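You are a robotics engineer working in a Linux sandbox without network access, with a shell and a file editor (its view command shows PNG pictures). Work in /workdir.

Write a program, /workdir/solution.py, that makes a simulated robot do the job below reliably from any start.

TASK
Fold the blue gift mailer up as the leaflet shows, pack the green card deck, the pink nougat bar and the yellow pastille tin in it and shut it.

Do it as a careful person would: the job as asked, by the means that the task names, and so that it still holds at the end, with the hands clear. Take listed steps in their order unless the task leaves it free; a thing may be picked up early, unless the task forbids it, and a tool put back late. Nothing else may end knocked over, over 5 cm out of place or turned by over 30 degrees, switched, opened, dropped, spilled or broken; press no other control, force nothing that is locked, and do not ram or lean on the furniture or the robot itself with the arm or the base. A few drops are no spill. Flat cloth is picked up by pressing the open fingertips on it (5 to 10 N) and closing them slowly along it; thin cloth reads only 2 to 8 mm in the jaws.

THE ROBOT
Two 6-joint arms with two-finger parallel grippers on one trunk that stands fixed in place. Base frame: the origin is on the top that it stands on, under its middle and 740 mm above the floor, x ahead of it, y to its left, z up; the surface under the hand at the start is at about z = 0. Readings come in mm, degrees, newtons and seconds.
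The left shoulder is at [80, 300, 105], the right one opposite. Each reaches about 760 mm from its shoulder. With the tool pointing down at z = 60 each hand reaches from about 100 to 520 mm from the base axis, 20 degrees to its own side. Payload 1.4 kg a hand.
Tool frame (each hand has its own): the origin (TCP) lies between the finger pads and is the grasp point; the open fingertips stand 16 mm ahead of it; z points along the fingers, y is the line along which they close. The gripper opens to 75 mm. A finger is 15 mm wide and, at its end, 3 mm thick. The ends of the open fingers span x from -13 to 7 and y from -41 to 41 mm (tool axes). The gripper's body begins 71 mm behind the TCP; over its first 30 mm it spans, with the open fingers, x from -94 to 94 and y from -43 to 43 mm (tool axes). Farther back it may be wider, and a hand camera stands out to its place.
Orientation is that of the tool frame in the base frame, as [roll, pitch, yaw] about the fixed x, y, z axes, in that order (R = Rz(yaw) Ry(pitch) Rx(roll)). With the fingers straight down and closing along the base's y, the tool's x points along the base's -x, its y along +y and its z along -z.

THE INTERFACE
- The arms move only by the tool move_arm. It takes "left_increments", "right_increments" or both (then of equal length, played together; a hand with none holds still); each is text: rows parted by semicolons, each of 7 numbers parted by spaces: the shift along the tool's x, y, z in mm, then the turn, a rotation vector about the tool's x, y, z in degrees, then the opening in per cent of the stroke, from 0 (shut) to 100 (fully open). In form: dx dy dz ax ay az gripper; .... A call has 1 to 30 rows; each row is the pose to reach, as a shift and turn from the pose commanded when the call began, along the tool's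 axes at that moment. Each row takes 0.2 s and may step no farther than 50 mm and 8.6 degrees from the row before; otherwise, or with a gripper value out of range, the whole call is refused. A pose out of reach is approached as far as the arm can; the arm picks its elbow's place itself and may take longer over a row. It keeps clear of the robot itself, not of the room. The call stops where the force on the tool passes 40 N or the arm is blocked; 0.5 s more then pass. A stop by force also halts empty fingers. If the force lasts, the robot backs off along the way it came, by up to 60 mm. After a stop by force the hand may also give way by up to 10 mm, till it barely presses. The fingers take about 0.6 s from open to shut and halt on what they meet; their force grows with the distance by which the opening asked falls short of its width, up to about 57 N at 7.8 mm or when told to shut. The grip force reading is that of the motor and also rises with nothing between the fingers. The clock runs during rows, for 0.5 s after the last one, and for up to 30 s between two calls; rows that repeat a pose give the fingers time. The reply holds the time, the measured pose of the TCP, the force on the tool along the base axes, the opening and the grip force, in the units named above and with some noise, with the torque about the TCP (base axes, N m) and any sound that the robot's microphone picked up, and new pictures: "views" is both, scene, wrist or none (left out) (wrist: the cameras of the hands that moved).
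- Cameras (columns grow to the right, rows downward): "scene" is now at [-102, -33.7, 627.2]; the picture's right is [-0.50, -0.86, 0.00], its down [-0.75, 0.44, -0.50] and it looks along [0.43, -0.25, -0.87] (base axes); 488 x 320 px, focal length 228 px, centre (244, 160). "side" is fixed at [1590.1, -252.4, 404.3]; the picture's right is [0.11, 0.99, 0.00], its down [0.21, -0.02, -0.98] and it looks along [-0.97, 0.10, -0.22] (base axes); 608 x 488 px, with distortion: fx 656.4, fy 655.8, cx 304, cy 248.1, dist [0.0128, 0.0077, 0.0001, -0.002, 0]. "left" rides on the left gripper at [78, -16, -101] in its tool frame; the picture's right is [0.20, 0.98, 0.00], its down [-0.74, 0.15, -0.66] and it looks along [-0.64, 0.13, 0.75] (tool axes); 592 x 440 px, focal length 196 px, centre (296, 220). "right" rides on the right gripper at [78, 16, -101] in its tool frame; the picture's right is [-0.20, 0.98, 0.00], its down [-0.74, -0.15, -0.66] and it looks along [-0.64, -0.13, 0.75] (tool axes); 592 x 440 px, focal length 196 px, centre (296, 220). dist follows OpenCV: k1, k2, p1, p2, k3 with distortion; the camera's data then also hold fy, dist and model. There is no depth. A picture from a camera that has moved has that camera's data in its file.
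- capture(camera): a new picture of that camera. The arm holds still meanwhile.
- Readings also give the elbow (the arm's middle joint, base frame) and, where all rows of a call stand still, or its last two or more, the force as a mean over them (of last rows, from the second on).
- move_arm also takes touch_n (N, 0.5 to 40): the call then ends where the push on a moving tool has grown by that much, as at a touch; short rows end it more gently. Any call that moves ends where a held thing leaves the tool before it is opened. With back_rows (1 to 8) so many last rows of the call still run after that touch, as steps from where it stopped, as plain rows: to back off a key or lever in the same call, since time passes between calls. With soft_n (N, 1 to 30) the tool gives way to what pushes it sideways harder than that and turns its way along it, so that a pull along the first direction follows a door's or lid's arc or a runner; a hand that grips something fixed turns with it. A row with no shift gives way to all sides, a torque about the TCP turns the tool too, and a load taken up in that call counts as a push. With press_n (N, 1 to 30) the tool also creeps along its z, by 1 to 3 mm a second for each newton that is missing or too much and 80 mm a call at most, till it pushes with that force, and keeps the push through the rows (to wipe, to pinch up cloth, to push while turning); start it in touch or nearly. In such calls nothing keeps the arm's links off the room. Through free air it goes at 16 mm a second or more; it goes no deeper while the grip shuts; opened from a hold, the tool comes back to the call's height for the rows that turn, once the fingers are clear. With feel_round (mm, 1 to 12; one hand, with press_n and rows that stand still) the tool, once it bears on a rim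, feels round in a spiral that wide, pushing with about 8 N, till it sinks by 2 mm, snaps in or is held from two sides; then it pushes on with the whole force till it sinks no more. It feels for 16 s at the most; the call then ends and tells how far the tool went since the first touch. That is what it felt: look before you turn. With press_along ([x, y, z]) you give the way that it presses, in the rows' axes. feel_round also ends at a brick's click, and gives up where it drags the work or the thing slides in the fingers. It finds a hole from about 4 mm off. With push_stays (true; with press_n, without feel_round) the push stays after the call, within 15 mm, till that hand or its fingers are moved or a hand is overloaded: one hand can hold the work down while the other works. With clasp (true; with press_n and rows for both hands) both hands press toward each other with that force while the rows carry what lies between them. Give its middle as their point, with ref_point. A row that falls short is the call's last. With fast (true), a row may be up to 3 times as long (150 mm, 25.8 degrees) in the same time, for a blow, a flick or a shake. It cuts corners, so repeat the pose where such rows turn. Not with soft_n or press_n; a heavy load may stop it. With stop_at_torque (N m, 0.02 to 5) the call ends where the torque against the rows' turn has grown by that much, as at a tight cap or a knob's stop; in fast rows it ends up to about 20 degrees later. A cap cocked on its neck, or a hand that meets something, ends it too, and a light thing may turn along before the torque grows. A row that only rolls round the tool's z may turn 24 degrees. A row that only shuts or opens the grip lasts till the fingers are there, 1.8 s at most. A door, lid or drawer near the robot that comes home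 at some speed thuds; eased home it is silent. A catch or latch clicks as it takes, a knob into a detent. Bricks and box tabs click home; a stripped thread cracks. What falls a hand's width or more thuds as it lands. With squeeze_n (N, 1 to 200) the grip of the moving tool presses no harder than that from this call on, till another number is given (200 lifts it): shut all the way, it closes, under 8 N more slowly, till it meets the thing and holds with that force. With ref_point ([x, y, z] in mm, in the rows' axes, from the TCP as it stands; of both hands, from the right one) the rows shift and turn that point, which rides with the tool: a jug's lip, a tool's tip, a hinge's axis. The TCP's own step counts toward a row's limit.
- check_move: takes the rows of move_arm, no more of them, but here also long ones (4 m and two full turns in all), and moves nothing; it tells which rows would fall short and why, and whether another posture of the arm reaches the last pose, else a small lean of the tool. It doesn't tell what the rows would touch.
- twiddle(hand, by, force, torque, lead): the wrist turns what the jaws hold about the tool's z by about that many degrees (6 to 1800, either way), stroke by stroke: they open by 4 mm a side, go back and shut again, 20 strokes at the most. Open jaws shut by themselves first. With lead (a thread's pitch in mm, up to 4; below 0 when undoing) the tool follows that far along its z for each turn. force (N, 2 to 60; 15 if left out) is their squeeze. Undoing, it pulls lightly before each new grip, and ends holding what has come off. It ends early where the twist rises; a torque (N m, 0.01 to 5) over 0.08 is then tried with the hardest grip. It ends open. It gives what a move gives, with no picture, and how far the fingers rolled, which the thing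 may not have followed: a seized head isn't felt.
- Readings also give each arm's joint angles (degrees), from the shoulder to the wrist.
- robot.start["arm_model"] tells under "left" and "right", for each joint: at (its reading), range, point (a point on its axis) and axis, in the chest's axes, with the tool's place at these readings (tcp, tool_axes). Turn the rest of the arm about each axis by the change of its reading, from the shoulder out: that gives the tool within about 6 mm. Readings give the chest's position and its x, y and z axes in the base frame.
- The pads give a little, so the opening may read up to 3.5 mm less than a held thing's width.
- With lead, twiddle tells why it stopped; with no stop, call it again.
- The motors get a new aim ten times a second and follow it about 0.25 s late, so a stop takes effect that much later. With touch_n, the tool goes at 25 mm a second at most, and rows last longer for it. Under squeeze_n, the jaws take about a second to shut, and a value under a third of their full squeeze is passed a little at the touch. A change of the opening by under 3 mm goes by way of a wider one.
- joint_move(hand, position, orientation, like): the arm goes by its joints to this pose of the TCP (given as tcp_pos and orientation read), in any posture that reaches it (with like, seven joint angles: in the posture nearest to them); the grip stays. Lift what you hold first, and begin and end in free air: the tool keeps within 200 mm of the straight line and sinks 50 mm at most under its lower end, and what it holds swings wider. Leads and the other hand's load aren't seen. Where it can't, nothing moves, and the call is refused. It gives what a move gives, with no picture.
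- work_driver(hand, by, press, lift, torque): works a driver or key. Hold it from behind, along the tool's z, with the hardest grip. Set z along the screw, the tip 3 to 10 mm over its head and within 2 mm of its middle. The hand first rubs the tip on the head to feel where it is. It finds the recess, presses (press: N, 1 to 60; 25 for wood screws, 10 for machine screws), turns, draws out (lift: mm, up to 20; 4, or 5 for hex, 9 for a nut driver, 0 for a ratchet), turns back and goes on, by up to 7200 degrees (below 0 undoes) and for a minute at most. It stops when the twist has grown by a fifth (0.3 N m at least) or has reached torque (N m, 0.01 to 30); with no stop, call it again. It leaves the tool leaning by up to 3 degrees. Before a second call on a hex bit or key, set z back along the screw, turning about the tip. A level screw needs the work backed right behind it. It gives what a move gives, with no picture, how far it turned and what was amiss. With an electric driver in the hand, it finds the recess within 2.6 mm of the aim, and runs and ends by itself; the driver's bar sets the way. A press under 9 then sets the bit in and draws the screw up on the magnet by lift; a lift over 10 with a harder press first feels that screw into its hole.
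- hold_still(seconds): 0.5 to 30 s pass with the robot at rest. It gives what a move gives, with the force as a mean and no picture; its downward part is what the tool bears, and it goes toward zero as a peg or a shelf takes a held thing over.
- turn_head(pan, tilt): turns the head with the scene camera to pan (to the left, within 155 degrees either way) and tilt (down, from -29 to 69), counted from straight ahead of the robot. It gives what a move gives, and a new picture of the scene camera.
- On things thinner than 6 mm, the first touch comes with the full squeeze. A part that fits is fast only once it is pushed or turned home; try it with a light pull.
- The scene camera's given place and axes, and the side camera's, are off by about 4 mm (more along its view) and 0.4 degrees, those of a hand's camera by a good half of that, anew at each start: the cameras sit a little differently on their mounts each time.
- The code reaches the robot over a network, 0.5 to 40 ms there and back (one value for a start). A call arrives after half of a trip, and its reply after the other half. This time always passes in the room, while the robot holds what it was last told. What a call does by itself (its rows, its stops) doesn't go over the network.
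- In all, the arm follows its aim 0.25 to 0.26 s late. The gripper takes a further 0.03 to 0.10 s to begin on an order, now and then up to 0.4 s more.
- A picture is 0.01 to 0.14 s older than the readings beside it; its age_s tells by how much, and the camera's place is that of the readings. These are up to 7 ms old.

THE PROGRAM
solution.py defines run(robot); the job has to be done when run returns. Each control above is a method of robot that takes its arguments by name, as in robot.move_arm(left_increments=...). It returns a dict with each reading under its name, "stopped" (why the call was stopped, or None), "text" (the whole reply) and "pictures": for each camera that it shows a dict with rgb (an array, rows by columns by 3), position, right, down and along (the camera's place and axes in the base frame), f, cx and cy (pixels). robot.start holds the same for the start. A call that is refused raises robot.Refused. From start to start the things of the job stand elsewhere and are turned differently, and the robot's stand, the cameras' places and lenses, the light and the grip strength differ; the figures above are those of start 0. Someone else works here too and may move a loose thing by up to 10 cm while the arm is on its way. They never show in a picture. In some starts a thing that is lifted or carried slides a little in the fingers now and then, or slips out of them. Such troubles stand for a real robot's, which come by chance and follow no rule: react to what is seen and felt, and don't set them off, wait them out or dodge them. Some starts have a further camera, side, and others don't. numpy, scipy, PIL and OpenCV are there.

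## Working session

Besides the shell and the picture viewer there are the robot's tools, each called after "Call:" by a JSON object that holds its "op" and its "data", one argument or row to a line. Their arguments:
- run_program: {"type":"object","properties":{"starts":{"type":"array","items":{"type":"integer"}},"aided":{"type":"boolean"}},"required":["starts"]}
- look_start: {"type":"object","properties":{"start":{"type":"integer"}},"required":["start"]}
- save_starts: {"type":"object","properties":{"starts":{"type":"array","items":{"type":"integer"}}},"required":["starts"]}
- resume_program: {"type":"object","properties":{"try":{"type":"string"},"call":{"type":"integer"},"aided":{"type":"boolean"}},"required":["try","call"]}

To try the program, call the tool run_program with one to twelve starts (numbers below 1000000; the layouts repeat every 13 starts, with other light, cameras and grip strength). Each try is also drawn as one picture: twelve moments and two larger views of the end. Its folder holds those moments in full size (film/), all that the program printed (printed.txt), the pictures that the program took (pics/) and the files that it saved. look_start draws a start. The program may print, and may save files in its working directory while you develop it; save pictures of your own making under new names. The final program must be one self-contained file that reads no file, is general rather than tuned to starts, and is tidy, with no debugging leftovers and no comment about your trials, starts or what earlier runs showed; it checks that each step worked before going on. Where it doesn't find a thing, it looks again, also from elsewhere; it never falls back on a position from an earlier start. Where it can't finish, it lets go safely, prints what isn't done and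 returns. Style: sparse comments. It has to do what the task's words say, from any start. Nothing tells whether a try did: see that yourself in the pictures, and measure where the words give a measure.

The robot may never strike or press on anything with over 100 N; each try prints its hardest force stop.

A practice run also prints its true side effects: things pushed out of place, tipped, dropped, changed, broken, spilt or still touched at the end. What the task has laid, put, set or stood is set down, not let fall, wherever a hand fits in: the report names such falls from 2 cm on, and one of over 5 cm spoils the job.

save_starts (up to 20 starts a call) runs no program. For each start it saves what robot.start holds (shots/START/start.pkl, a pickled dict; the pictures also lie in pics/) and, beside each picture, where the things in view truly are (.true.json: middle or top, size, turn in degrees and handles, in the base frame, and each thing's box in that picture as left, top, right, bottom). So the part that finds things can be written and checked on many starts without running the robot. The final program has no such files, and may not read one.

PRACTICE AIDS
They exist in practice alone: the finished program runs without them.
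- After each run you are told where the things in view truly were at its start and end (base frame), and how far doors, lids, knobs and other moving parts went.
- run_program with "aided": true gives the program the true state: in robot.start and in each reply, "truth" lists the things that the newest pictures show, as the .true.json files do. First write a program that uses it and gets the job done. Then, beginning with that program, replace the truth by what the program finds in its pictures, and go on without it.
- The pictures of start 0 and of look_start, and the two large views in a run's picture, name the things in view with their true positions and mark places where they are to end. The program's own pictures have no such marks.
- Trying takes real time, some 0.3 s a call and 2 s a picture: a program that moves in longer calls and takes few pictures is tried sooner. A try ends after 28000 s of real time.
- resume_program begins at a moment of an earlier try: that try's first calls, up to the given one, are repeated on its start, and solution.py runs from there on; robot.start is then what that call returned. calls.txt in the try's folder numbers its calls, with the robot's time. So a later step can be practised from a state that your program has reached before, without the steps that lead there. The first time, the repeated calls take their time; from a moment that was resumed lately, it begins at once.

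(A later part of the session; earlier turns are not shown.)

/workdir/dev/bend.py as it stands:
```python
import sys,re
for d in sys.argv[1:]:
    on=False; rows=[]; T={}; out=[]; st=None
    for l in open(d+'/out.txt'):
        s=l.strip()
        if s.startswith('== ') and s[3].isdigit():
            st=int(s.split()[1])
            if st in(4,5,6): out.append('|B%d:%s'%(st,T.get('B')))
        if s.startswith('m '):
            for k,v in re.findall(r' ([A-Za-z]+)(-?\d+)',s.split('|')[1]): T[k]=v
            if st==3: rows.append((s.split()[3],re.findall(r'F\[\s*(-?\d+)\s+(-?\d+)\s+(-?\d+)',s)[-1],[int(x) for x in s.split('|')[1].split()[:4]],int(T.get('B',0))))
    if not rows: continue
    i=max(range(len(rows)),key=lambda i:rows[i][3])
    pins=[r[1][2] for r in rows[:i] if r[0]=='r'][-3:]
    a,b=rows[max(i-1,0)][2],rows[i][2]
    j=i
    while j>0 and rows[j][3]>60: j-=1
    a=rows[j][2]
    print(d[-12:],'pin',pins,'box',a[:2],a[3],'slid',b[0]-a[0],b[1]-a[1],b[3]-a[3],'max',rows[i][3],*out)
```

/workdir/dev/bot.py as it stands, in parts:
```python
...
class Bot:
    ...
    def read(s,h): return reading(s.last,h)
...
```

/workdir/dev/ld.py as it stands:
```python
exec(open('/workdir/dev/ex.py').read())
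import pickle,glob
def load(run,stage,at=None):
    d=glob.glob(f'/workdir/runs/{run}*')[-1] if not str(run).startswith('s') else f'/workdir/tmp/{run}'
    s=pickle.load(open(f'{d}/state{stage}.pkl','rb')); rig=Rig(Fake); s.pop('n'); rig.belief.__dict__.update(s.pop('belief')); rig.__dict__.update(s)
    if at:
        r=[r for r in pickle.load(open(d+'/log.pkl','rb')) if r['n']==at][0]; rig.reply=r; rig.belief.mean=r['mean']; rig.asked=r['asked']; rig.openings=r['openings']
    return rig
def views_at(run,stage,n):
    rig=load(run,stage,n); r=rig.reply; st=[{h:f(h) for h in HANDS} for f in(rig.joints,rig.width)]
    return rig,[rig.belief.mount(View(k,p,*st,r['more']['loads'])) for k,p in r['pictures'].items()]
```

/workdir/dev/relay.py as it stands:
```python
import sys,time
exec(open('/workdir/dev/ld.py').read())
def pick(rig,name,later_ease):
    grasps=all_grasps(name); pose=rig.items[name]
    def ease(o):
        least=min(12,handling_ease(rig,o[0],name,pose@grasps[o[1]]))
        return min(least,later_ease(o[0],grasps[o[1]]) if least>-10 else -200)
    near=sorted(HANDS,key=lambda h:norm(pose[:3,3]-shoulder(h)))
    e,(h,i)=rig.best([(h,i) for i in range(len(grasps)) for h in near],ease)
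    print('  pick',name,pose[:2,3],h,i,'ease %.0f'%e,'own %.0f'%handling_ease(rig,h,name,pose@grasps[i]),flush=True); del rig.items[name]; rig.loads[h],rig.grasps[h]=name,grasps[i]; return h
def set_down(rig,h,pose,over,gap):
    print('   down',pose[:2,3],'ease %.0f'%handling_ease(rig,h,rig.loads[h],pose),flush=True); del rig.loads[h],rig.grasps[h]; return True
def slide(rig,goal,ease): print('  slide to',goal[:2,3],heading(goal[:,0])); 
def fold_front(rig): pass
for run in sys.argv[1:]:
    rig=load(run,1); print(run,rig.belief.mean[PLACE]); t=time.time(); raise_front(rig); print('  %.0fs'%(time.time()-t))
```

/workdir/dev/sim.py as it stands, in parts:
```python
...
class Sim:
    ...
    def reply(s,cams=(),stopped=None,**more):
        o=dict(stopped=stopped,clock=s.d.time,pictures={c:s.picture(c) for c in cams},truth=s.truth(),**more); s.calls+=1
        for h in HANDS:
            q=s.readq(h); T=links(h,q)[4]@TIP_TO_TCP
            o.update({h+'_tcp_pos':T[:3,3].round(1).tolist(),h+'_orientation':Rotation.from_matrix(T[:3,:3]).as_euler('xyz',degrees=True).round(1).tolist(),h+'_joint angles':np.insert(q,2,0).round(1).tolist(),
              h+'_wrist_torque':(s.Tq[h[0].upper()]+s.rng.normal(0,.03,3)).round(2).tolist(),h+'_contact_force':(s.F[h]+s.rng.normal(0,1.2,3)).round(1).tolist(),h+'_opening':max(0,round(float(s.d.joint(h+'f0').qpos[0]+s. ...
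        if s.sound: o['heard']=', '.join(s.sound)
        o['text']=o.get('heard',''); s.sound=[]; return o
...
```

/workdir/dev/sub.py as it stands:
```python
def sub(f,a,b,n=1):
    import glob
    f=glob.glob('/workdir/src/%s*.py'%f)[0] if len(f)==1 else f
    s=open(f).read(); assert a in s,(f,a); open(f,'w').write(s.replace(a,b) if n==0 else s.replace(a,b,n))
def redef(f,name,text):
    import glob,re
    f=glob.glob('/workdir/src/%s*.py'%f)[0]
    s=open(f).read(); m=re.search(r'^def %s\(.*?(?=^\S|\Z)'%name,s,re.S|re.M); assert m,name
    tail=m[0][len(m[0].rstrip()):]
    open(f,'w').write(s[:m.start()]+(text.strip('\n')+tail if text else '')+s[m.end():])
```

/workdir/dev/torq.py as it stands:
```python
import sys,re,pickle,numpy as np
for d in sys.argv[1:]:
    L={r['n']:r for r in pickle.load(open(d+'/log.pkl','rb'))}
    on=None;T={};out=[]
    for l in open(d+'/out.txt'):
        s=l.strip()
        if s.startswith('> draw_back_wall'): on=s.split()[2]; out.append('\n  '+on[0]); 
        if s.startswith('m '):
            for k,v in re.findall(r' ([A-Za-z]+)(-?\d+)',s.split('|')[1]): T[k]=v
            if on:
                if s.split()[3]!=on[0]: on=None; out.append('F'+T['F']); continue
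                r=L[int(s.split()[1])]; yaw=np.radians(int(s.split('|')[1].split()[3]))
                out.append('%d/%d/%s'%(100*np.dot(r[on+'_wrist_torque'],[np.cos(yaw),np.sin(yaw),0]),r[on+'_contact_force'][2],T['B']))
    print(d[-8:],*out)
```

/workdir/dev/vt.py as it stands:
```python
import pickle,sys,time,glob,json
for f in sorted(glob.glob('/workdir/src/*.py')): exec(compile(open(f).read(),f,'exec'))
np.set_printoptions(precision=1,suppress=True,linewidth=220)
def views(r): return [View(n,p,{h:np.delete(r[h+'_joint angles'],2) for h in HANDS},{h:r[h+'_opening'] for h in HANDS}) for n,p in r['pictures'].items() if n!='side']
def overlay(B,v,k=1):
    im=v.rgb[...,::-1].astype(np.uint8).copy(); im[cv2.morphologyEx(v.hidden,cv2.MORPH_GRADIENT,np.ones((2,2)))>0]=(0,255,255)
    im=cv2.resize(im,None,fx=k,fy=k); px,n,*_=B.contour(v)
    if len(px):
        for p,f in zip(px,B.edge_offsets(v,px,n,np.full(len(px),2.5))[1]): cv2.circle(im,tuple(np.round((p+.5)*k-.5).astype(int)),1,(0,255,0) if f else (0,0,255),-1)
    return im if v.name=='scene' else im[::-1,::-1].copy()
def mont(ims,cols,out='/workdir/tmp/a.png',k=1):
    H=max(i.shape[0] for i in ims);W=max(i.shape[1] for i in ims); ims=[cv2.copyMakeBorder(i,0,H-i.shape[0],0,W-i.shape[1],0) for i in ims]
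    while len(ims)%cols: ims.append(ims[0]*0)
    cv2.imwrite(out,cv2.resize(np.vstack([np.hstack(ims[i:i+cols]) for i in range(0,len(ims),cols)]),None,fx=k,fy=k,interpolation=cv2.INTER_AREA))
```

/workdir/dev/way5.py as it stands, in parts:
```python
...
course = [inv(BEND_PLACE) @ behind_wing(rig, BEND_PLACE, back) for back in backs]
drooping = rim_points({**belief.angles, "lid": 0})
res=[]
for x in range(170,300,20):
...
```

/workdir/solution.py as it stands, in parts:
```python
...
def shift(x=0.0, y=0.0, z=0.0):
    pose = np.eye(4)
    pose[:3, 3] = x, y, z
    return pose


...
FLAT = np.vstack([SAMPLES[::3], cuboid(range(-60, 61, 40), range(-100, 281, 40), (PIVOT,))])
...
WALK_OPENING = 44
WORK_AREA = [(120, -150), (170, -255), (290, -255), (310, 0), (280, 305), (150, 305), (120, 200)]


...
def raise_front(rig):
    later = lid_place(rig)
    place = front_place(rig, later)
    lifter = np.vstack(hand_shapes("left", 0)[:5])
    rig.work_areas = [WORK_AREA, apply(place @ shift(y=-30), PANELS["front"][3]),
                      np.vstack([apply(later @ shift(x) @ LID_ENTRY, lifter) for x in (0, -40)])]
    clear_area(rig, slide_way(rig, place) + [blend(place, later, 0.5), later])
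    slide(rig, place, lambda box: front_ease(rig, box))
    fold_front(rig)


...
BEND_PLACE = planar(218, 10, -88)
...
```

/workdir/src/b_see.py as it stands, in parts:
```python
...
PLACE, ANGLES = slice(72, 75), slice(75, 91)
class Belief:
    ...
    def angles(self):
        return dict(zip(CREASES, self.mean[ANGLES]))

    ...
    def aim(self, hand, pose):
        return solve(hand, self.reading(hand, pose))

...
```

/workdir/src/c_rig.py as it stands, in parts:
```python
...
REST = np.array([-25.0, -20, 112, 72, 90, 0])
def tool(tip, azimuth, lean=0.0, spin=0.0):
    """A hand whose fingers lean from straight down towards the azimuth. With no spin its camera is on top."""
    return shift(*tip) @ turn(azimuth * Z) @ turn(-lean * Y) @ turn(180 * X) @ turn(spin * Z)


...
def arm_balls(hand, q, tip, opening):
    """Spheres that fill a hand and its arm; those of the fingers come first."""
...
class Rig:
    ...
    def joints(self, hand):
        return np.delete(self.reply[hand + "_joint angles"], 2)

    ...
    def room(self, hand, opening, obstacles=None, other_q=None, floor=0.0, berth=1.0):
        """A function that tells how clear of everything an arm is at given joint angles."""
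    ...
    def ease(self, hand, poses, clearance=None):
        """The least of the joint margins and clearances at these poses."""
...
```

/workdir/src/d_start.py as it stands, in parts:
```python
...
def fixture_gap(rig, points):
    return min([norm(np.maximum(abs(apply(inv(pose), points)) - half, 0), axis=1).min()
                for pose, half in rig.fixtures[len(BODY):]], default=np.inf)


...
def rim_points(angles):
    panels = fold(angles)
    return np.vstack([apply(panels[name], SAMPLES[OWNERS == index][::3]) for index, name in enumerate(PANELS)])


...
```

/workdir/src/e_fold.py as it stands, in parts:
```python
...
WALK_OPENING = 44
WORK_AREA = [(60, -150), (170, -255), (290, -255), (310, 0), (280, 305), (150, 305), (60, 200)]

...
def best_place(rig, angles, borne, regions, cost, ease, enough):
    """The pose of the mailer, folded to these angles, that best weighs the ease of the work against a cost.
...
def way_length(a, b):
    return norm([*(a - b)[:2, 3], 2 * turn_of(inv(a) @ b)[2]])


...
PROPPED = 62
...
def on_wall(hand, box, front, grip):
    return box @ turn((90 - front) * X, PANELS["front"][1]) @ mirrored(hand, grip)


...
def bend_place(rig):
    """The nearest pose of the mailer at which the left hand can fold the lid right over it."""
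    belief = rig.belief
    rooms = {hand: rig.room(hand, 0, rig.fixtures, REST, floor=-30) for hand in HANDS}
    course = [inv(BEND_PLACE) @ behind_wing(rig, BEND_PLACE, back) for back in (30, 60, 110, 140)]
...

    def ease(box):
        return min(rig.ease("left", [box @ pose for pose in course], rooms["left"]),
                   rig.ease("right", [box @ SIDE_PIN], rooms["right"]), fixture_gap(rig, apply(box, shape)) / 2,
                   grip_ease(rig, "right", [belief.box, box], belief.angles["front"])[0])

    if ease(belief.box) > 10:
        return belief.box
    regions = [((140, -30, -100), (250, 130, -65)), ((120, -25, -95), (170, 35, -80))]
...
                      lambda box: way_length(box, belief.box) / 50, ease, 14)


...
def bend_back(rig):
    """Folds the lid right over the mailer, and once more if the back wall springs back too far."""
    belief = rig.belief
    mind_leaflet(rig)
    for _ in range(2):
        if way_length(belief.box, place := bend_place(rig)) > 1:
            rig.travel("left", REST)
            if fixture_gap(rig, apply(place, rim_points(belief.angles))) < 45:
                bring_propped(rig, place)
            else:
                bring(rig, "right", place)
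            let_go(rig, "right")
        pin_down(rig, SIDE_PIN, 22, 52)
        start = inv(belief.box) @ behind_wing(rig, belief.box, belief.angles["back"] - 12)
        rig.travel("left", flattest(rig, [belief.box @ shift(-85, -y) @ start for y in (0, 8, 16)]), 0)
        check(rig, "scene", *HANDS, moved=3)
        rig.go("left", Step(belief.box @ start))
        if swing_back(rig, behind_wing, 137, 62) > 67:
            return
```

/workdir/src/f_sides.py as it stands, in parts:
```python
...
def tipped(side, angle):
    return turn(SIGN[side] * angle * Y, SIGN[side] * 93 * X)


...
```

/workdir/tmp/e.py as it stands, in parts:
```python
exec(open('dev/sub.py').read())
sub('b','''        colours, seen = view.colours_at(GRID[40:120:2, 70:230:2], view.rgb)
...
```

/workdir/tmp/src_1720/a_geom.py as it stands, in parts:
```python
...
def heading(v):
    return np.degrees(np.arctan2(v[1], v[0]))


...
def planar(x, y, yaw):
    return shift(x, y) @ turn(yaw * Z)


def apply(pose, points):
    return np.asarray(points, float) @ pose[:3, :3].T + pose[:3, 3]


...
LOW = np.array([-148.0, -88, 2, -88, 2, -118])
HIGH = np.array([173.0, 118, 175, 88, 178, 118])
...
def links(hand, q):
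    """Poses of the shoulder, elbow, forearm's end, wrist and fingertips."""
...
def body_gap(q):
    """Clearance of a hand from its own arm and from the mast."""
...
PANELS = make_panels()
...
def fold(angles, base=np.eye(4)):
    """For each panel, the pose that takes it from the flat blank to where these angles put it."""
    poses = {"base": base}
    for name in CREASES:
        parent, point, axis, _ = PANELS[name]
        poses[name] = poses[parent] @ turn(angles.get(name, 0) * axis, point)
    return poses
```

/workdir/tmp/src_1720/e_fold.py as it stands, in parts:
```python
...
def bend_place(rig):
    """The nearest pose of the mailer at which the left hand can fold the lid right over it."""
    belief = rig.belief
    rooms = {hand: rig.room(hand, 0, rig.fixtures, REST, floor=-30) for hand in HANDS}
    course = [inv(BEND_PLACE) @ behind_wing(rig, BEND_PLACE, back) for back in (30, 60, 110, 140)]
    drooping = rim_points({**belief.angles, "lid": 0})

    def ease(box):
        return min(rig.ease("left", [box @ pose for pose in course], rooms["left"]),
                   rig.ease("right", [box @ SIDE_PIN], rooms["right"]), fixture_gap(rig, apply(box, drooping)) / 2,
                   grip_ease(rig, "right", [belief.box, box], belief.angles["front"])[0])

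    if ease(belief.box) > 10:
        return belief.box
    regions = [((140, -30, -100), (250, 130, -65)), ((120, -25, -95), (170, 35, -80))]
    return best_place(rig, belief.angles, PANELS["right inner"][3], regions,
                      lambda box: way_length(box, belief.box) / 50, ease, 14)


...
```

```bash
cd /workdir && python - <<'E'
exec(open('dev/sub.py').read())
sub('e','''    drooping = rim_points({**belief.angles, "lid": 0})
''','''    angles = {**belief.angles, "back": max(48, belief.angles["back"]), "lid": 0}
    shape = rim_points(angles)
''')
sub('e','''fixture_gap(rig, apply(box, drooping)) / 2,''','''fixture_gap(rig, apply(box, shape)) / 2,''')
sub('e','''    return best_place(rig, belief.angles, PANELS["right inner"][3], regions,
                      lambda box: way_length(box, belief.box) / 50, ease, 14)''','''    return best_place(rig, angles, PANELS["right inner"][3], regions,
                      lambda box: way_length(box, belief.box) / 50, ease, 14)''')
E
cat > dev/bp.py <<'E'
import sys,time
exec(open('/workdir/dev/ld.py').read())
np.set_printoptions(precision=0,suppress=True,linewidth=200)
for run in sys.argv[1:]:
    rig=load(run,3); b=rig.belief; out=[]
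    for k in range(3):
        p=bend_place(rig); out.append(np.array([*p[:2,3],heading(p[:,0]),min(999,fixture_gap(rig,apply(p,rim_points(b.angles))))]))
    print(run,b.mean[PLACE],'B%.0f'%b.angles['back'],*out,flush=True)
E
(python dev/bp.py 086_start{95,108,102,101,92,94,106} &) ; ./rs 4 3 7 tries=2 moves=1 >/dev/null 2>&1; awk '/^== 3/,/^== 4/' tmp/s4/out.txt | grep -v '^ *fit' | cut -c1-170 | tail -n +5;  grep -a "leaflet-\|RETRY\|FAILED\|^== [0-9]" tmp/s4/out.txt | grep -ao "leaflet-[a-zA-Z ]*': [0-9]*\|RETRY.\{90\}\|FAILED\|^== [0-9]*" | tr '\n' ' '
```

```text
086_start95 [224. 175. -95.] B42 [132.  10. -78.  15.] [135.   7. -83.  15.] [134.   9. -82.  15.]
086_start108 [224. 174. -96.] B41 [135.   8. -85.  14.] [132.   8. -82.  15.] [134.   7. -84.  14.]
086_start102 [237. 183. -87.] B43 [179.  33. -85.  24.] [179.  30. -85.  24.] [178.  30. -85.  25.]
086_start101 [217.  92. -83.] B45 [190.  36. -81.  30.] [189.  33. -82.  31.] [188.  34. -82.  32.]
086_start92 [221.  83. -83.] B45 [196.  31. -80.  30.] [195.  32. -79.  31.] [194.  31. -80.  32.]
086_start94 [219.  17. -87.] B46 [219.  17. -87.  30.] [219.  17. -87.  30.] [219.  17. -87.  30.]
086_start106 [217.  26. -85.] B46 [208.  22. -87.  32.] [214.  21. -91.  33.] [211.  23. -87.  31.]
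near [129. -14.   0. -87.] 12s ease 14
> bring_propped [129. -14.   0. -87.] call 155 t277
 m 156 t282 r d[ 1 -2  0] F[-1 -3 -1] o34.0 | 222 174 2 -93 0
 m 158 t284 r d[0 0 0] F[ 2 -1  0] o2.8 | 223 174 2 -93 0 F76
 m 159 t288 l d[0 1 0] F[ 0 -1 -3] o0.0 | 223 175 2 -93 0
 m 160 t290 l d[ 2  0 -1] F[-1  1 -1] o0.0 | 224 175 4 -93 2 F79 B65 L2
 m 161 t294 l d[1 1 0] F[-1  0  0] o0.0 r d[1 3 1] F[0 0 0] o2.9 | 134 -10 5 -87 2
 m 162 t297 l d[-1  0 -1] F[-1  1  0] o0.0 | 135 -11 3 -87 1 F76 B42 L-1
 > gauge back (20,80) scene left right call 162 t297
 < gauge 41.1
   hits {'Rfin-front': 10, 'Lfin-tuck': 2}
m 166 t299 r d[0 1 0] F[-1 -1  2] o34.0 | 135 -11 2 -87 0
m 167 t303 r d[-1 -1  0] F[-1  0  1] o52.0 | 135 -11 2 -87 0
m 168 t303 r d[ 0 -1  1] F[0 1 1] o52.0 | 135 -11 2 -87 0
m 169 t304 r d[-1  1  2] F[ 0 -1  7] o52.0 | 135 -11 2 -87 0
m 170 t305 r d[-2  1  4] F[ 4 -3 28] o52.0 | 134 -10 2 -87 0
m 171 t305 r d[-5  3  3] F[ 1  2 15] o52.0 | 134 -10 2 -87 0
m 172 t306 r d[-10  -2   5] F[ 2 -2 20] o52.0 | 134 -10 2 -87 0
m 173 t309 l d[ 0 -1  0] F[1 0 1] o0.0 | 134 -10 2 -87 0
m 177 t310 l d[ 0  1 -1] F[-1  1  1] o0.0 | 135 -10 2 -87 0 B44
m 178 t317 l d[ 4 -2  2] F[ 1 -1  2] o0.0 | 131 -10 2 -86 0 B132 L6 lbe-2 rbe-2
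m 179 t323 l d[ 1  0 -1] F[-1 -1  1] o0.0 | 130 -10 2 -86 0 B84 L0 lbe-0 rbe-0
m 180 t326 l d[0 0 0] F[-1  2  0] o0.0 | 131 -10 2 -86 0 B69
m 181 t327 r d[ 1  0 -1] F[0 0 0] o52.0 | 131 -10 2 -86 0
> gauge back (0,100) scene left right call 181 t327
< gauge 69.7
  hits {'Rfin-front': 2, 'Rfin-right inner': 36, 'Lheel-left wing': 1, 'Lfin-lid': 4}
== done 3 call 184 t327 cpu23
== 4 fold the left ears in
== 3 == 4 == 5 == 6 == 7 
```

```bash
cd /workdir && python - <<'E'
exec(open('dev/sub.py').read())
sub('e','''    angles = {**belief.angles, "back": max(48, belief.angles["back"]), "lid": 0}
    shape = rim_points(angles)
''','''    drooping = rim_points({**belief.angles, "back": max(44, belief.angles["back"]), "lid": 0})
''')
sub('e','''fixture_gap(rig, apply(box, shape)) / 2,''','''fixture_gap(rig, apply(box, drooping)) / 2,''')
sub('e','''    return best_place(rig, angles, PANELS["right inner"][3], regions,''','''    return best_place(rig, {**belief.angles, "back": PROPPED}, PANELS["right inner"][3], regions,''')
sub('e','''rim_points(belief.angles))) < 45:
                bring_propped''','''rim_points(belief.angles))) < 32:
                bring_propped''')
E
sed -i "s|rig=load(run,1); print|rig=load(run,1); rig.table=pickle.load(open(f'/workdir/tmp/table_{run}.pkl','rb')); print|" dev/relay.py
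(python dev/bp.py 086_start{95,108,102,101,92,106} s4 > tmp/bp.log &) ; timeout 560 python dev/relay.py 086_start{114,101,91,95,102,90} 085_start84 | cut -c1-110; cat tmp/bp.log
```

```text
086_start114 [127.1 122.3 -79.2]
  pick yellow pastille tin [  62.3 -162.3] right 12 ease 0 own 0
   down [ 220. -402.] ease 13
  pick pink nougat bar [ 242.  -292.3] right 1 ease 12 own 14
   down [ 230. -310.] ease 15
  slide to [286.1 260. ] -147.33998807490676
  23s
086_start101 [134.5 120.4 -79.3]
  pick yellow pastille tin [  69.9 -164.7] right 21 ease 2 own 2
   down [ 200. -442.] ease 13
  pick pink nougat bar [ 249.  -292.2] right 0 ease 12 own 13
   down [ 235.  -341.3] ease 17
  slide to [286.9 261. ] -148.11626706406196
  26s
086_start91 [ 364.4 -100.3  151.8]
  pick pink nougat bar [  85.1 -108.3] right 10 ease 12 own 12
   down [ 544.  -383.1] ease 9
  pick yellow pastille tin [132.8 112.5] left 1 ease 12 own 25
   down [-30. 110.] ease 20
  slide to [300.4 -58.8] -107.65671033189086
  30s
086_start95 [138.  131.5 -70.3]
  pick pink nougat bar [  66.7 -131.5] right 8 ease 12 own 14
   down [ -48. -110.] ease 21
  pick yellow pastille tin [ 232.1 -173.5] right 0 ease 12 own 12
   down [ 220. -380.] ease 15
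  pick green card deck [244.2 432.8] left 0 ease 12 own 25
   down [-30. 490.] ease 21
  slide to [292.2 300.3] -140.5885327653952
  23s
086_start102 [184.9 197.4 -91.5]
  pick pink nougat bar [268.7 -61.5] right 0 ease 12 own 12
   down [ 230. -330.] ease 12
  pick yellow pastille tin [ 120.4 -118.1] left 1 ease 12 own 12
   down [111.3 505. ] ease 21
  pick green card deck [434.9 529.2] left 0 ease 12 own 25
   down [ 15.  521.3] ease 20
  slide to [290.9 313.9] -136.91045406628209
  23s
086_start90 [ 404.2 -212.   111.6]
  pick yellow pastille tin [230.   76.7] left 1 ease 12 own 25
   down [-30. 110.] ease 20
  pick pink nougat bar [  89.8 -104.1] left 3 ease 12 own 17
   down [-155.   121.3] ease 9
  slide to [287.1 -67.2] -107.92643985590156
  20s
085_start84 [135.3  32.  -98.7]
  pick pink nougat bar [ 251.3 -231.9] right 1 ease 12 own 12
   down [ 225.  -441.3] ease 19
  pick green card deck [319.9 247.4] left 1 ease 12 own 25
   down [431.3 335. ] ease 21
  slide to [306.6  54.7] -105.69738641813159
  19s
086_start95 [224. 175. -95.] B42 [129. -11. -89.  25.] [131.  -9. -90.  23.] [129. -10. -88.  24.]
086_start108 [224. 174. -96.] B41 [127. -10. -88.  23.] [127. -10. -88.  23.] [126.  -8. -89.  24.]
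086_start102 [237. 183. -87.] B43 [163.  25. -88.  41.] [163.  26. -87.  40.] [160.  27. -88.  43.]
086_start101 [217.  92. -83.] B45 [182.  29. -83.  38.] [178.  27. -82.  40.] [181.  30. -83.  39.]
086_start92 [221.  83. -83.] B45 [188.  29. -81.  39.] [186.  31. -81.  40.] [185.  29. -81.  41.]
086_start106 [217.  26. -85.] B46 [207.  20. -90.  38.] [207.  16. -90.  37.] [201.  27. -81.  34.]
s4 [217. 175. -93.] B41 [128. -14. -87.   2.] [129. -11. -88.   1.] [128. -15. -87.   2.]
```

```bash
cd /workdir && python - <<'E'
exec(open('dev/sub.py').read())
sub('e','''WORK_AREA = [(60, -150), (170, -255), (290, -255), (310, 0), (280, 305), (150, 305), (60, 200)]''','''WORK_AREA = [(120, -150), (170, -255), (290, -255), (310, 0), (280, 305), (150, 305), (120, 200)]
CRAMPED_AREA = [(60, -150), *WORK_AREA, (60, 200)]''')
sub('e','''    rig.work_areas = [WORK_AREA, apply(place @ shift(y=-30), PANELS["front"][3]),
''','''    rig.work_areas = [WORK_AREA if fixture_gap(rig, apply(BEND_PLACE, FLAT)) > 50 else CRAMPED_AREA,
                      apply(place @ shift(y=-30), PANELS["front"][3]),
''')
E
./mk 0 99 tries=4 moves=1 && python -c "import ast;ast.parse(open('solution.py').read())" && cp -r src tmp/src_1750 && timeout 560 ./batch "0 7 tries=2 moves=1" 10 1 > tmp/b.log 2>&1; N=3 ./sum 10 1 | cut -c1-220; python dev/bend.py tmp/s10 tmp/s1; python dev/torq.py tmp/s10 tmp/s1 tmp/s4
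```

```text
10: 5 call 221 t383 cpu42 FAILED Trouble('the right wall caught on something')
   RETRY [fold_side:370, stand_side:248, bear_evenly:128] the left hand slipped off the ears
   RETRY [fold_side:370, stand_side:252] the right wall caught on something
1: 7 call 334 t533 cpu13 ALL DONE
tmp/s10 pin ['21', '20', '21'] box [176, 21] -80 slid -3 -1 1 max 131 |B4:69 |B5:70 |B6:71
tmp/s1 pin ['6', '17', '22'] box [183, 30] -81 slid -5 -2 2 max 130 |B4:68 |B5:69 |B6:70
Traceback (most recent call last):
  File "/workdir/dev/torq.py", line 3, in <module>
    L={r['n']:r for r in pickle.load(open(d+'/log.pkl','rb'))}
                                     ~~~~^^^^^^^^^^^^^^^^^^^
FileNotFoundError: [Errno 2] No such file or directory: 'tmp/s10/log.pkl'
```

```bash
cd /workdir && awk '/^== 6/,/^== 7/' tmp/s10/out.txt | grep -v '^ *fit' | grep -A 75 -m1 "> brace_walls" | cut -c1-150 | head -60
```

```text
 > brace_walls left call 239 t415
  m 240 t416 r d[2 1 1] F[2 1 1] o2.8 | 266 84 2 -95 0 F89
  > draw_back_wall left call 240 t416
   m 241 t420 l d[1 0 1] F[0 0 1] o64.0 | 265 84 2 -95 0
   m 244 t423 l d[ 8 -8 14] F[0 0 9] o64.1 | 266 84 2 -95 0 B89 lbe93 rbe80 ro17
   m 245 t424 l d[ 10 -16  23] F[-1  1 16] o64.0 | 266 85 2 -95 0
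   m 246 t424 l d[ 14 -14  22] F[ 1 -1 15] o64.1 | 267 86 2 -94 0 lfe94 lbe92 ro9
    hits {'Rfin-front': 6, 'Lfin-left back ear': 15}
  m 247 t425 l d[ 13 -14  22] F[ 0 -2 13] o64.1 | 267 87 2 -94 0 lfe91 ro11
  m 248 t426 l d[ 12 -14  22] F[-2  0 12] o64.1 | 267 87 2 -94 0 lfe90
  m 249 t426 l d[ 11 -14  22] F[ 2 -1 14] o64.2 | 266 87 2 -94 0 lfe86
  m 250 t427 l d[ 10 -14  22] F[ 1 -2 12] o64.1 | 266 88 2 -94 0 lfe83 lbe90
  m 251 t428 l d[ 10 -14  22] F[ 0  0 13] o64.1 | 266 88 2 -94 0 lfe82 ro13
  m 252 t429 l d[  9 -15  23] F[ 1 -2 14] o64.1 | 265 88 2 -94 0
  m 253 t430 r d[0 1 0] F[0 2 1] o34.0 | 265 88 2 -94 0
  m 257 t432 l d[  6 -15  23] F[-1  0 14] o68.9 | 265 88 2 -94 0 F86 lfe85 ro19
  m 258 t432 l d[  6 -16  23] F[ 0 -2 14] o68.9 | 265 88 2 -94 0
  > gauge back (70,94) right scene call 258 t432
  < gauge 88.6
    hits {'Lfin-left back ear': 14, 'Lfin-left front ear': 8, 'Rfin-front': 9}
> stand_side right True call 260 t432
 m 261 t436 r d[1 0 0] F[-1 -2 -1] o0.0 | 265 88 2 -94 0
 m 262 t437 r d[0 0 0] F[ 0 -1  1] o0.0 | 266 88 2 -94 0 ro22
 m 263 t438 r d[ 1 -1 -1] F[1 0 1] o0.0 | 266 88 2 -94 0 rbe82 ro29
 m 264 t439 r d[ 1 -1 -2] F[-1 -1  3] o0.0 | 266 88 2 -94 0 rbe85 ro36 rt2 ri2
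 m 265 t440 r d[ 0 -1 -1] F[ 4 -4 -1] o0.0 | 266 87 2 -94 0 ro45
 m 266 t441 r d[-1 -1  0] F[ 0 -1  0] o18.9 | 266 87 2 -94 1 rbe87 ro54 rt4
 m 267 t442 r d[-1 -1  0] F[-1 -1  2] o44.6 | 265 86 4 -94 2 L-2 lfe87 lo2 rw18 ro65
 m 268 t443 r d[-1 -1 -1] F[-1 -3  0] o70.3 | 264 88 15 -95 8 F82 lfe93 lbe103 lo8 ro69 rt-3 ri-4
 m 269 t443 l d[  7 -15  23] F[-2  1 17] o68.8 | 265 88 15 -95 8
 m 270 t444 r d[1 0 1] F[ 0 -4  2] o72.0 | 266 90 24 -94 14 F78 B83 L-0 lfe72 lbe79 lo14 rw30 ro73 rt-5 ri-6
 m 271 t445 r d[5 1 7] F[ 2 -5  3] o72.2 | 269 93 30 -92 18 F74 B71 lfe70 lbe83 lo18 rfe91 rbe91 rw71 ro90 rt-7 ri-8
RETRY ['fold_side:370', 'stand_side:248', 'bear_evenly:128'] the left hand slipped off the ears box [266.   87.8 -94.6] t18 r[-5.   8.3 -0.8] F 87/74 
> recover  call 271 t445
 m 272 t447 l d[ 0  0 -1] F[ 0 -3 -2] o75.0 | 249 192 11 -92 8 B69 lfe96 lo4 rfe89 rbe83 rw32 ro55 rt1 ri-0
 m 273 t449 r d[1 1 1] F[-1 -1  0] o75.0 | 245 194 2 -94 0 B72 ro40
 > measure_afresh (..,..) call 273 t449
   hits {'Lfin-left back ear': 19, 'Lfin-left front ear': 12, 'Rfin-right inner': 8, 'Lfin-front': 4, 'Rfin-right top': 6, 'Lheel-left front ear': 4, 
 m 277 t452 r d[1 1 0] F[-1 -2  0] o75.0 | 245 194 2 -94 0 B70
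 m 278 t457 l d[2 0 1] F[-1  0  3] o75.0 | 245 194 2 -94 0
 > measure_afresh (..,..) call 278 t457
> set_up_side right True call 281 t457
 near [251.  28.   0. -86.] 33s ease -27
 > bring right [251.  28.   0. -86.] call 281 t457
  m 282 t461 r d[ 0 -1  0] F[-1 -1  0] o34.0 | 245 194 2 -94 0
  m 284 t463 r d[1 0 1] F[1 1 3] o2.8 | 245 195 2 -94 0 F71
  m 285 t467 r d[0 2 1] F[-1 -1  2] o2.8 | 250 30 2 -85 0
   hits {'Rfin-front': 9}
 > brace_walls left call 287 t467
  m 288 t469 r d[1 1 1] F[0 0 1] o2.8 | 252 30 2 -85 0 F89
  > draw_back_wall left call 288 t469
   m 289 t474 l d[-1  0  0] F[ 0  0 -1] o64.0 | 251 29 2 -85 0
   m 292 t476 l d[11 -8 16] F[ 2 -2  8] o64.0 | 251 30 2 -85 0 B91 lbe93 rbe89
   m 293 t477 l d[ 17 -15  29] F[-2  0 15] o63.9 | 251 30 2 -85 0
   m 294 t478 l d[ 17 -15  29] F[-2 -1 14] o63.9 | 251 31 2 -85 0
    hits {'Rfin-front': 7, 'Lfin-left back ear': 16}
  m 295 t478 l d[ 17 -15  29] F[-2  0 15] o63.9 | 251 32 2 -84 0
  m 296 t479 l d[ 16 -15  29] F[-3  3 13] o63.9 | 251 32 2 -84 0
  m 297 t480 l d[ 15 -15  29] F[-1  0 14] o63.9 | 251 32 2 -84 0
  m 298 t481 l d[ 14 -15  29] F[-4  0 13] o63.9 | 251 33 2 -84 0
```

```bash
cd /workdir && cat > dev/wing.py <<'E'
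import sys,re
exec(open('/workdir/dev/ex.py').read())
for d in sys.argv[1:]:
    T={};out=[];g=None
    for l in open(d+'/out.txt'):
        s=l.strip()
        if s.startswith('m '):
            for k,v in re.findall(r' ([A-Za-z]+)(-?\d+)',s.split('|')[1]): T[k]=int(v)
        if s.startswith('< gauge'): g=s.split()[2]
        if s.startswith('> stand_side'):
            h=s.split()[2]; w=T.get(h[0]+'w',0)
            p=apply(fold({'back':T['B'],'lid':T.get('L',0),'right wing':w})['right wing'],[(146,172,3),(120,144,3)])
            out.append('%s B%d(%s) L%d w%d y %.1f %.1f'%(h[0],T['B'],g,T.get('L',0),w,*p[:,1]))
        if s.startswith('> roll_side'): out.append('-> w%d |'%T.get(s.split()[2][0]+'w',0))
    print(d[-8:],*out)
E
python dev/wing.py tmp/s10 tmp/s1 tmp/s4 runs/086_start* runs/085_start* | grep y
```

```text
tmp/s10 r B89(88.6) L0 w16 y 37.0 43.7 r B88(87.8) L0 w32 y 23.0 35.7
tmp/s1 r B89(88.5) L0 w0 y 54.6 54.1 -> w0 | l B85(16.5) L0 w0 y 62.8 60.3 -> w0 |
tmp/s4 r B88(87.9) L0 w0 y 56.6 55.6 -> w0 | l B85(17.8) L0 w0 y 62.8 60.3 -> w0 |
start101 r B87(86.6) L-1 w0 y 59.5 57.5 -> w0 | l B87(27.9) L-1 w0 y 59.5 57.5 -> w0 |
start102 r B88(87.1) L-2 w0 y 58.2 56.2 -> w0 | l B88(27.0) L-2 w-1 y 59.3 56.9 -> w-1 |
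start106 r B86(86.2) L1 w0 y 59.9 58.5 -> w0 | l B83(27.0) L1 w0 y 66.1 63.2 -> w0 |
start108 r B89(87.8) L-2 w0 y 56.1 54.7 -> w0 | l B81(28.2) L-1 w6 y 65.2 63.0 -> w6 |
_start90 r B87(87.2) L-1 w0 y 59.5 57.5 -> w0 | l B87(26.7) L-1 w0 y 59.5 57.5 -> w0 |
_start91 r B88(88.0) L-2 w0 y 58.2 56.2 -> w0 | l B88(26.2) L-2 w0 y 58.2 56.2 -> w0 |
_start93 r B86(86.2) L1 w0 y 59.9 58.5 -> w0 | l B86(26.2) L1 w0 y 59.9 58.5 -> w0 |
_start94 r B88(88.3) L1 w0 y 55.8 55.3 -> w0 | l B87(26.1) L1 w0 y 57.9 56.9 -> w0 |
_start95 r B90(88.6) L0 w0 y 52.5 52.5 -> w0 |
_start77 r B89(27.8) L1 w0 y 53.8 53.8 -> w0 |
_start79 r B88(17.3) L-2 w0 y 58.2 56.2 -> w0 | l B84(23.0) L-2 w-2 y 68.6 63.8 -> w-2 |
_start81 r B90(26.4) L-2 w0 y 54.1 53.1 -> w0 | l B90(28.9) L-2 w-1 y 55.2 53.8 -> w-1 |
_start82 r B90(13.9) L-1 w0 y 53.3 52.8
_start83 r B89(27.1) L-2 w0 y 56.1 54.7 -> w0 | l B83(27.5) L-1 w-2 y 69.9 65.1 -> w-2 |
_start84 r B87(26.4) L-1 w0 y 59.5 57.5 -> w0 | l B87(26.1) L-1 w0 y 59.5 57.5 -> w0 |
_start85 r B90(27.1) L-2 w0 y 54.1 53.1 -> w0 | l B87(24.7) L0 w0 y 58.7 57.2 -> w0 |
_start86 r B91(28.5) L-1 w0 y 51.2 51.2 -> w0 | l B87(24.8) L-1 w0 y 59.5 57.5 -> w0 |
_start87 r B90(25.6) L1 w0 y 51.7 52.2 -> w0 | l B86(25.4) L-1 w0 y 61.5 59.1 -> w0 |
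_start88 r B90(24.8) L-1 w0 y 53.3 52.8 -> w0 | l B90(27.9) L-1 w0 y 53.3 52.8 -> w0 |
_start89 r B92(26.2) L-1 w0 y 49.2 49.7
```

```bash
cd /workdir && grep -v '^ *fit' tmp/s10/out.txt | grep -m1 -B9 -A8 " rw[1-9][0-9]" | cut -c1-210; awk '/^== 6/,/^== 7/' runs/086_start95/out.txt | grep -v '^ *fit' | cut -c1-150 | head -18
```

```text
  near [ 210.   66.    0. -102.] 27s ease 1
  near [ 201.   99.    0. -107.] 3s ease 17
  m 197 t339 r d[1 0 0] F[-1  2  0] o34.0 | 230 -43 2 -88 0
  > bring left [ 201.   99.    0. -107.] call 197 t339
   m 198 t343 l d[ 0 -1  0] F[-2  0  0] o34.0 | 230 -43 2 -88 0
   m 200 t346 l d[ 0 -1  1] F[0 0 5] o2.7 | 230 -45 2 -88 0
   m 201 t349 l d[ 0 -2  1] F[-1 -2  4] o2.7 | 200 95 2 -106 0
    hits {'Lfin-front': 21}
  m 204 t353 r d[ 0 -1 -1] F[0 0 1] o0.0 | 199 96 2 -106 0
  m 206 t359 r d[-1 -1  0] F[ 0 -2  1] o0.0 | 208 100 2 -105 0 B61 rbe143 rw16
  m 207 t361 r d[-1 -1 -1] F[-1  0  2] o0.0 | 208 100 2 -105 0
  m 208 t364 r d[0 1 0] F[-2  1 -1] o0.0 | 203 96 2 -106 0 B71 rbe82
  > gauge right back ear (0,110) right scene call 208 t364
  < gauge 80.1
    hits {'Lfin-front': 20, 'Rfin-right back ear': 4, 'Rhous-right wing': 8}
 > fold_ear right front call 210 t364
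  near [228.  40.   0. -92.] 0s ease 18
  m 211 t367 r d[1 0 0] F[0 0 0] o0.0 | 201 96 2 -106 0
== 6 fold the right wall
> set_up_side right True call 239 t604
 > tip_over right call 239 t604
  m 240 t608 l d[-1  0  1] F[ 0  0 -2] o33.7 | 254 193 2 -99 0
  near [161.  14.   0. -96.] 5s ease 16
  > bring right [161.  14.   0. -96.] .. ([ 30. -54.  51.   0.],[ 30. -54.  51.   0.]) call 240 t608
   m 241 t618 r d[2 2 1] F[-1 -4 -2] o34.0 | 254 193 2 -99 0
   m 243 t622 r d[3 1 1] F[ 0 -1  0] o2.7 | 254 194 2 -98 0
   m 244 t626 r d[-1  2 -1] F[1 3 0] o2.7 | 163 13 2 -97 0 F72
  !! 247 stopp stopped in row 19 (right hand): the force on the tool passed its limit at 43 N (the readings are from after the stop) (hand on the robo
  m 247 t631 r d[-7 15 13] F[0 0 6] o2.7 | 147 -11 87 -92 52 ro42 rt5 ri4
RETRY ['fold_side:2140', 'set_up_side:1999', 'tip_over:1973'] a move ended early: stopped in row 19 (right hand): the force on the tool passed its lim
> recover  call 247 t631
 m 248 t632 l d[ 0 -1  0] F[0 1 0] o48.6 | 149 -13 87 -92 51
 m 249 t636 r d[ 2 -3  0] F[ 0 -2 -1] o2.7 | 152 -16 3 -93 1 B55 ro11 rt-1 ri-0
 m 250 t638 r d[ 3 -3  0] F[ 0 -1 -2] o33.7 | 153 -15 2 -93 0 ro13
 > measure_afresh (..,..) call 250 t638
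 m 254 t640 l d[ 0 -2  0] F[1 0 0] o48.6 | 153 -15 2 -93 0
```

```bash
cd /workdir && grep -a "247 stopp" runs/086_start95/out.txt | cut -c1-420; python - <<'E'
exec(open('/workdir/dev/ld.py').read())
np.set_printoptions(precision=0,suppress=True,linewidth=200)
rig=load('086_start95',6,247); q=rig.joints('right'); print(q,rig.asked['right'],body_gap(q),rig.room('right',3,rig.fixtures)(q),[c[:3,3] for c in links('right',q)])
print(rig.reply['stopped'])
b=arm_balls('right',q,rig.pose('right'),3)[:-6]
for pose,half in rig.fixtures:
    d=norm(np.maximum(abs(apply(inv(pose),b[:,:3]))-half,0),axis=1)-b[:,3]; print(pose[:3,3],d.argmin(),d.min().round(),b[d.argmin()])
E
grep -h -A2 "> tip_over" runs/08[56]_start*/out.txt | grep near | tr -s ' ' | tr '\n' ';'
```

```text
  !! 247 stopp stopped in row 19 (right hand): the force on the tool passed its limit at 43 N (the readings are from after the stop) (hand on the robot's body); the commanded pose is now the measured one right row 18 (row 18: meet the robot's body; short by 4.0 mm and 2.0 degrees)
[114. -55. 159.  20. 130.  14.] [119. -62. 165.  21. 139.  20.] 17.14714367975749 15.060945379003904 [array([  52., -282.,  105.]), array([ 139., -481.,  255.]), array([  38., -250.,  256.]), array([  13., -194.,  215.]), array([ 73., -61.,  96.])]
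stopped in row 19 (right hand): the force on the tool passed its limit at 43 N (the readings are from after the stop) (hand on the robot's body); the commanded pose is now the measured one
[-77.   0. 302.] 24 67.0 [ 16. -94. 197.  20.]
[ 0.  0. 25.] 0 52.0 [ 72. -63.  92.   4.]
[ 60. 300.  70.] 0 317.0 [ 72. -63.  92.   4.]
[  60. -300.   70.] 42 15.0 [  24. -218.  175.   38.]
[ 423. -205.  106.] 11 231.0 [ 76. -64.  93.   4.]
 near [253. 23. 0. -85.] 0s ease 34; near [ 230. 25. 0. -102.] 2s ease 26; near [251. -30. 0. -92.] 0s ease 28; near [ 251. 54. 0. -110.] 4s ease 25; near [248. -27. 0. -94.] 0s ease 35; near [251. -26. 0. -95.] 0s ease 36; near [ 198. -1. 0. -105.] 5s ease 23; near [249. 29. 0. -84.] 0s ease 37; near [255. -31. 0. -92.] 0s ease 41; near [ 240. 49. 0. -108.] 4s ease 25; near [249. -27. 0. -95.] 0s ease 31; near [251. 29. 0. -85.] 0s ease 35; near [249. -28. 0. -95.] 0s ease 31; near [250. 27. 0. -84.] 0s ease 37; near [248. -29. 0. -95.] 0s ease 30; near [ 233. 29. 0. -104.] 2s ease 26; near [248. -26. 0. -95.] 0s ease 34; near [ 235. 46. 0. -106.] 3s ease 25; near [250. -28. 0. -95.] 0s ease 33; near [ 227. 31. 0. -106.] 3s ease 25; near [ 212. 49. 0. -106.] 3s ease 25; near [248. -26. 0. -95.] 0s ease 33; near [212. 37. 0. -99.] 3s ease 25; near [248. -27. 0. -93.] 0s ease 32; near [ 235. 28. 0. -103.] 2s ease 26; near [251. -26. 0. -96.] 0s ease 26; near [167. 11. 0. -97.] 5s ease 13; near [208. -28. 0. -96.] 2s ease 26; near [247. 23. 0. -86.] 0s ease 31; near [253. -26. 0. -95.] 0s ease 35; near [250. 30. 0. -86.] 0s ease 34; near [248. -27. 0. -95.] 0s ease 30; near [ 203. 50. 0. -101.] 3s ease 25; near [ 227. 23. 0. -104.] 3s ease 25; near [251. -22. 0. -98.] 1s ease 25; near [ 241. 47. 0. -110.] 5s ease 25; near [250. -28. 0. -96.] 0s ease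 36; near [161. 14. 0. -96.] 5s ease 16;
```

```bash
cd /workdir && python - <<'E'
exec(open('/workdir/dev/ld.py').read())
np.set_printoptions(precision=0,suppress=True,linewidth=200)
rig=load('086_start95',6,240); b=rig.belief
room = rig.room('right', 30, rig.fixtures, REST, floor=-15)
print(LOW,HIGH)
for pl in ((161,14,-96),(167,11,-97),(198,-1,-105),(203,50,-101),(212,49,-106),(250,28,-85)):
    for lean in (0,-15,-28):
        g=tool((30,-54,51),180,lean,180); out=[]
        for t in (0,28,56):
            p=on_wall('right',planar(*pl)@tipped('right',t),76,g); q=b.aim('right',p)[0]; out+=[q,'e%.0f g%.0f'%(rig.ease('right',[p],room),body_gap(q))]
        print(pl,lean,*out)
E
awk '/^== 6/,/^== 7/' runs/086_start95/out.txt | grep -v '^ *fit' | grep -A42 -m1 "> lock_side" | cut -c1-130
```

```text
[-148.  -88.    2.  -88.    2. -118.] [173. 118. 175.  88. 178. 118.]
(161, 14, -96) 0 [ 91.  16. 100.  64. 103.   9.] e24 g17 [ 95. -18. 130.  42. 108.  12.] e35 g19 [106. -58. 157.  29. 121.  17.] e13 g6
(161, 14, -96) -15 [ 89.  31.  84.  81. 101.  11.] e14 g20 [ 92.  -4. 116.  56. 104.  14.] e35 g34 [ 99. -41. 145.  39. 112.  18.] e19 g14
(161, 14, -96) -28 [ 88.  44.  69.  95. 100.  12.] e-14 g24 [ 90.   8. 104.  69. 102.  14.] e34 g34 [ 94. -28. 134.  48. 106.  18.] e33 g37
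(167, 11, -97) 0 [ 90.  16. 101.  64. 103.   9.] e30 g22 [ 93. -19. 130.  42. 108.  12.] e39 g25 [105. -58. 157.  29. 121.  16.] e12 g5
(167, 11, -97) -15 [ 88.  30.  84.  81. 101.  11.] e15 g24 [ 91.  -4. 116.  56. 104.  13.] e39 g39 [ 97. -42. 145.  39. 112.  18.] e19 g12
(167, 11, -97) -28 [ 87.  44.  70.  95. 100.  12.] e-14 g29 [ 88.   8. 104.  69. 102.  14.] e39 g39 [ 92. -28. 134.  48. 106.  17.] e33 g36
(198, -1, -105) 0 [ 84.  17.  99.  65. 103.  11.] e46 g48 [ 88. -17. 129.  42. 109.  15.] e59 g50 [102. -55. 156.  29. 125.  20.] e19 g13
(198, -1, -105) -15 [ 82.  31.  83.  82. 101.  12.] e13 g54 [ 85.  -3. 115.  57. 105.  16.] e60 g60 [ 93. -40. 144.  39. 114.  21.] e29 g22
(198, -1, -105) -28 [81. 45. 68. 96. 99. 14.] e-16 g60 [ 83.   9. 103.  69. 101.  16.] e37 g61 [ 88. -27. 133.  48. 107.  21.] e43 g44
(203, 50, -101) 0 [ 84.  26.  86.  68. 103.   7.] e41 g59 [ 86.  -8. 122.  38. 107.   9.] e57 g52 [ 92. -43. 155.  13. 114.  10.] e40 g22
(203, 50, -101) -15 [ 83.  42.  65.  88. 102.   9.] e0 g58 [ 84.   6. 106.  56. 104.  11.] e64 g58 [ 88. -29. 140.  29. 109.  13.] e63 g53
(203, 50, -101) -28 [ 82.  59.  41. 108. 100.  11.] e-39 g68 [ 83.  19.  91.  71. 102.  13.] e34 g64 [ 85. -17. 127.  42. 104.  14.] e65 g67
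(212, 49, -106) 0 [ 82.  28.  83.  70. 103.  11.] e37 g56 [ 86.  -5. 120.  39. 109.  13.] e60 g53 [ 94. -38. 153.  13. 120.  15.] e45 g37
(212, 49, -106) -15 [ 81.  45.  60.  90. 101.  12.] e-5 g62 [ 83.   8. 103.  57. 105.  15.] e61 g62 [ 89. -26. 138.  30. 113.  18.] e61 g50
(212, 49, -106) -28 [ 80.  64.  32. 112.  99.  14.] e-49 g63 [ 81.  21.  88.  72. 101.  16.] e31 g62 [ 85. -14. 125.  43. 107.  19.] e63 g62
(250, 28, -85) 0 [ 76.  15. 102.  58. 102. -17.] e61 g100 [ 66. -17. 130.  35.  89. -23.] e74 g76 [ 43. -46. 156.  18.  60. -28.] e27 g35
(250, 28, -85) -15 [ 78.  30.  85.  75. 107. -12.] e26 g98 [ 71.  -4. 116.  50.  96. -18.] e77 g91 [ 53. -35. 143.  30.  75. -26.] e37 g36
(250, 28, -85) -28 [ 78.  43.  70.  90. 109.  -7.] e-5 g97 [ 73.   9. 103.  63. 101. -14.] e51 g105 [ 59. -23. 132.  41.  84. -23.] e44 g51
> lock_side right call 315 t737
 > bear_on_top right call 315 t737
  m 316 t739 r d[ 4 12  3] F[0 2 4] o22.8 | 213 129 2 -102 0
  !! 317 right row 1 (row 1: the arm can't take that pose from this posture; short by 0.0 mm and 3.0 degrees)
  m 317 t740 r d[ 4 15  3] F[-1  1  0] o26.9 | 213 129 2 -102 0
  m 318 t742 r d[ 2 10  1] F[2 4 2] o27.2 | 213 128 2 -102 0
  m 319 t744 r d[ 1 11  1] F[1 4 4] o22.1 | 212 128 2 -102 0 rt91 ri74
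  m 320 t745 r d[ 0 10  1] F[2 3 2] o26.5 | 212 128 2 -102 0
  m 321 t747 r d[ 0 10  1] F[1 1 4] o19.4 | 212 128 2 -102 0 rt83 ri85
  m 322 t748 r d[0 7 0] F[0 2 3] o24.8 | 212 128 2 -102 0
  m 323 t751 r d[0 8 0] F[-1  3  2] o15.6 | 212 128 2 -102 0 rt75 ri97
  m 324 t752 r d[-1  6 -1] F[1 4 3] o20.1 | 212 128 2 -102 0
  m 325 t754 r d[-1  6 -1] F[-1  4  4] o13.3 | 211 127 2 -103 0 lbe98 rt71 ri104
  m 326 t755 r d[-1  5 -1] F[0 2 1] o17.7 | 211 127 2 -103 0
  m 327 t758 r d[-1  6 -1] F[0 5 2] o12.2 | 211 127 2 -103 0 lfe101 ri106
  m 328 t759 r d[-3  5 -1] F[0 3 1] o16.7 | 211 127 2 -103 0
  m 329 t761 r d[-3  6 -2] F[1 3 3] o11.6 | 211 127 2 -103 0 rt70 ri108
  m 330 t762 r d[-3  3 -2] F[0 4 1] o16.7 | 211 127 2 -103 0
  m 331 t764 r d[-3  5 -2] F[0 6 1] o10.5 | 211 126 2 -103 0 F84 lbe88
  m 332 t766 r d[-3  2 -2] F[0 1 1] o15.0 | 210 126 2 -103 0
  m 333 t768 r d[-4  4 -2] F[2 7 4] o10.2 | 210 126 2 -103 0 lfe99 ri110
  !! 334 right row 1 (row 1: the arm can't take that pose from this posture; short by 0.0 mm and 4.0 degrees)
  m 334 t770 r d[-4  8 -2] F[0 0 0] o15.3 | 210 126 2 -103 0 ri104
  m 335 t771 r d[-2  4 -2] F[-1  2 -1] o15.3 | 211 126 2 -103 0 rt71
  m 336 t772 r d[-2  1 -1] F[0 0 0] o15.3 | 211 126 2 -103 0
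  m 337 t773 r d[3 3 2] F[0 4 4] o15.3 | 211 125 2 -103 0
  m 338 t774 r d[2 2 4] F[ 0  1 10] o17.0 | 211 125 2 -103 0 ri106
 < bear_on_top [206.  35.  15. 168.]
 > seat_tabs right [206.  35.  15. 168.] (12,18,23) call 338 t774
  m 339 t777 r d[4 2 6] F[ 0  0 12] o12.6 | 210 125 2 -103 0
  m 340 t778 r d[4 3 5] F[-1  2 12] o16.3 | 210 125 2 -103 0 L-2
  m 341 t781 r d[8 3 8] F[ 0 -1 20] o11.9 | 210 125 2 -103 0 rt69 ri109
  m 342 t782 r d[7 5 8] F[ 1  0 19] o16.7 | 210 125 2 -103 0
  m 343 t785 r d[ 9  2 10] F[ 0 -1 22] o11.6 | 210 125 2 -103 0
  m 344 t787 r d[ 9  3 10] F[ 0  0 22] o16.3 | 210 125 2 -103 0 lfe98
  m 345 t789 r d[13  2 11] F[ 0 -1 26] o11.6 | 210 125 2 -103 0
  m 346 t791 r d[12  5 12] F[ 1  1 25] o16.3 | 210 125 2 -103 0
 m 347 t793 r d[-1  2  7] F[ 1  0 20] o11.6 | 210 125 2 -103 0
 > lift_brace left call 347 t793
  m 348 t795 l d[0 0 0] F[ 0 -1  0] o68.7 | 211 125 2 -104 0 F82 B82 lfe81 lbe81
 m 349 t798 l d[ 0 -1  0] F[0 1 0] o33.7 | 212 124 2 -104 0
 m 351 t801 l d[0 0 2] F[0 1 0] o2.7 | 212 124 2 -105 0 F85
 m 352 t802 l d[-2  1  1] F[-3  0  6] o3.1 | 212 124 2 -105 0 F89
```

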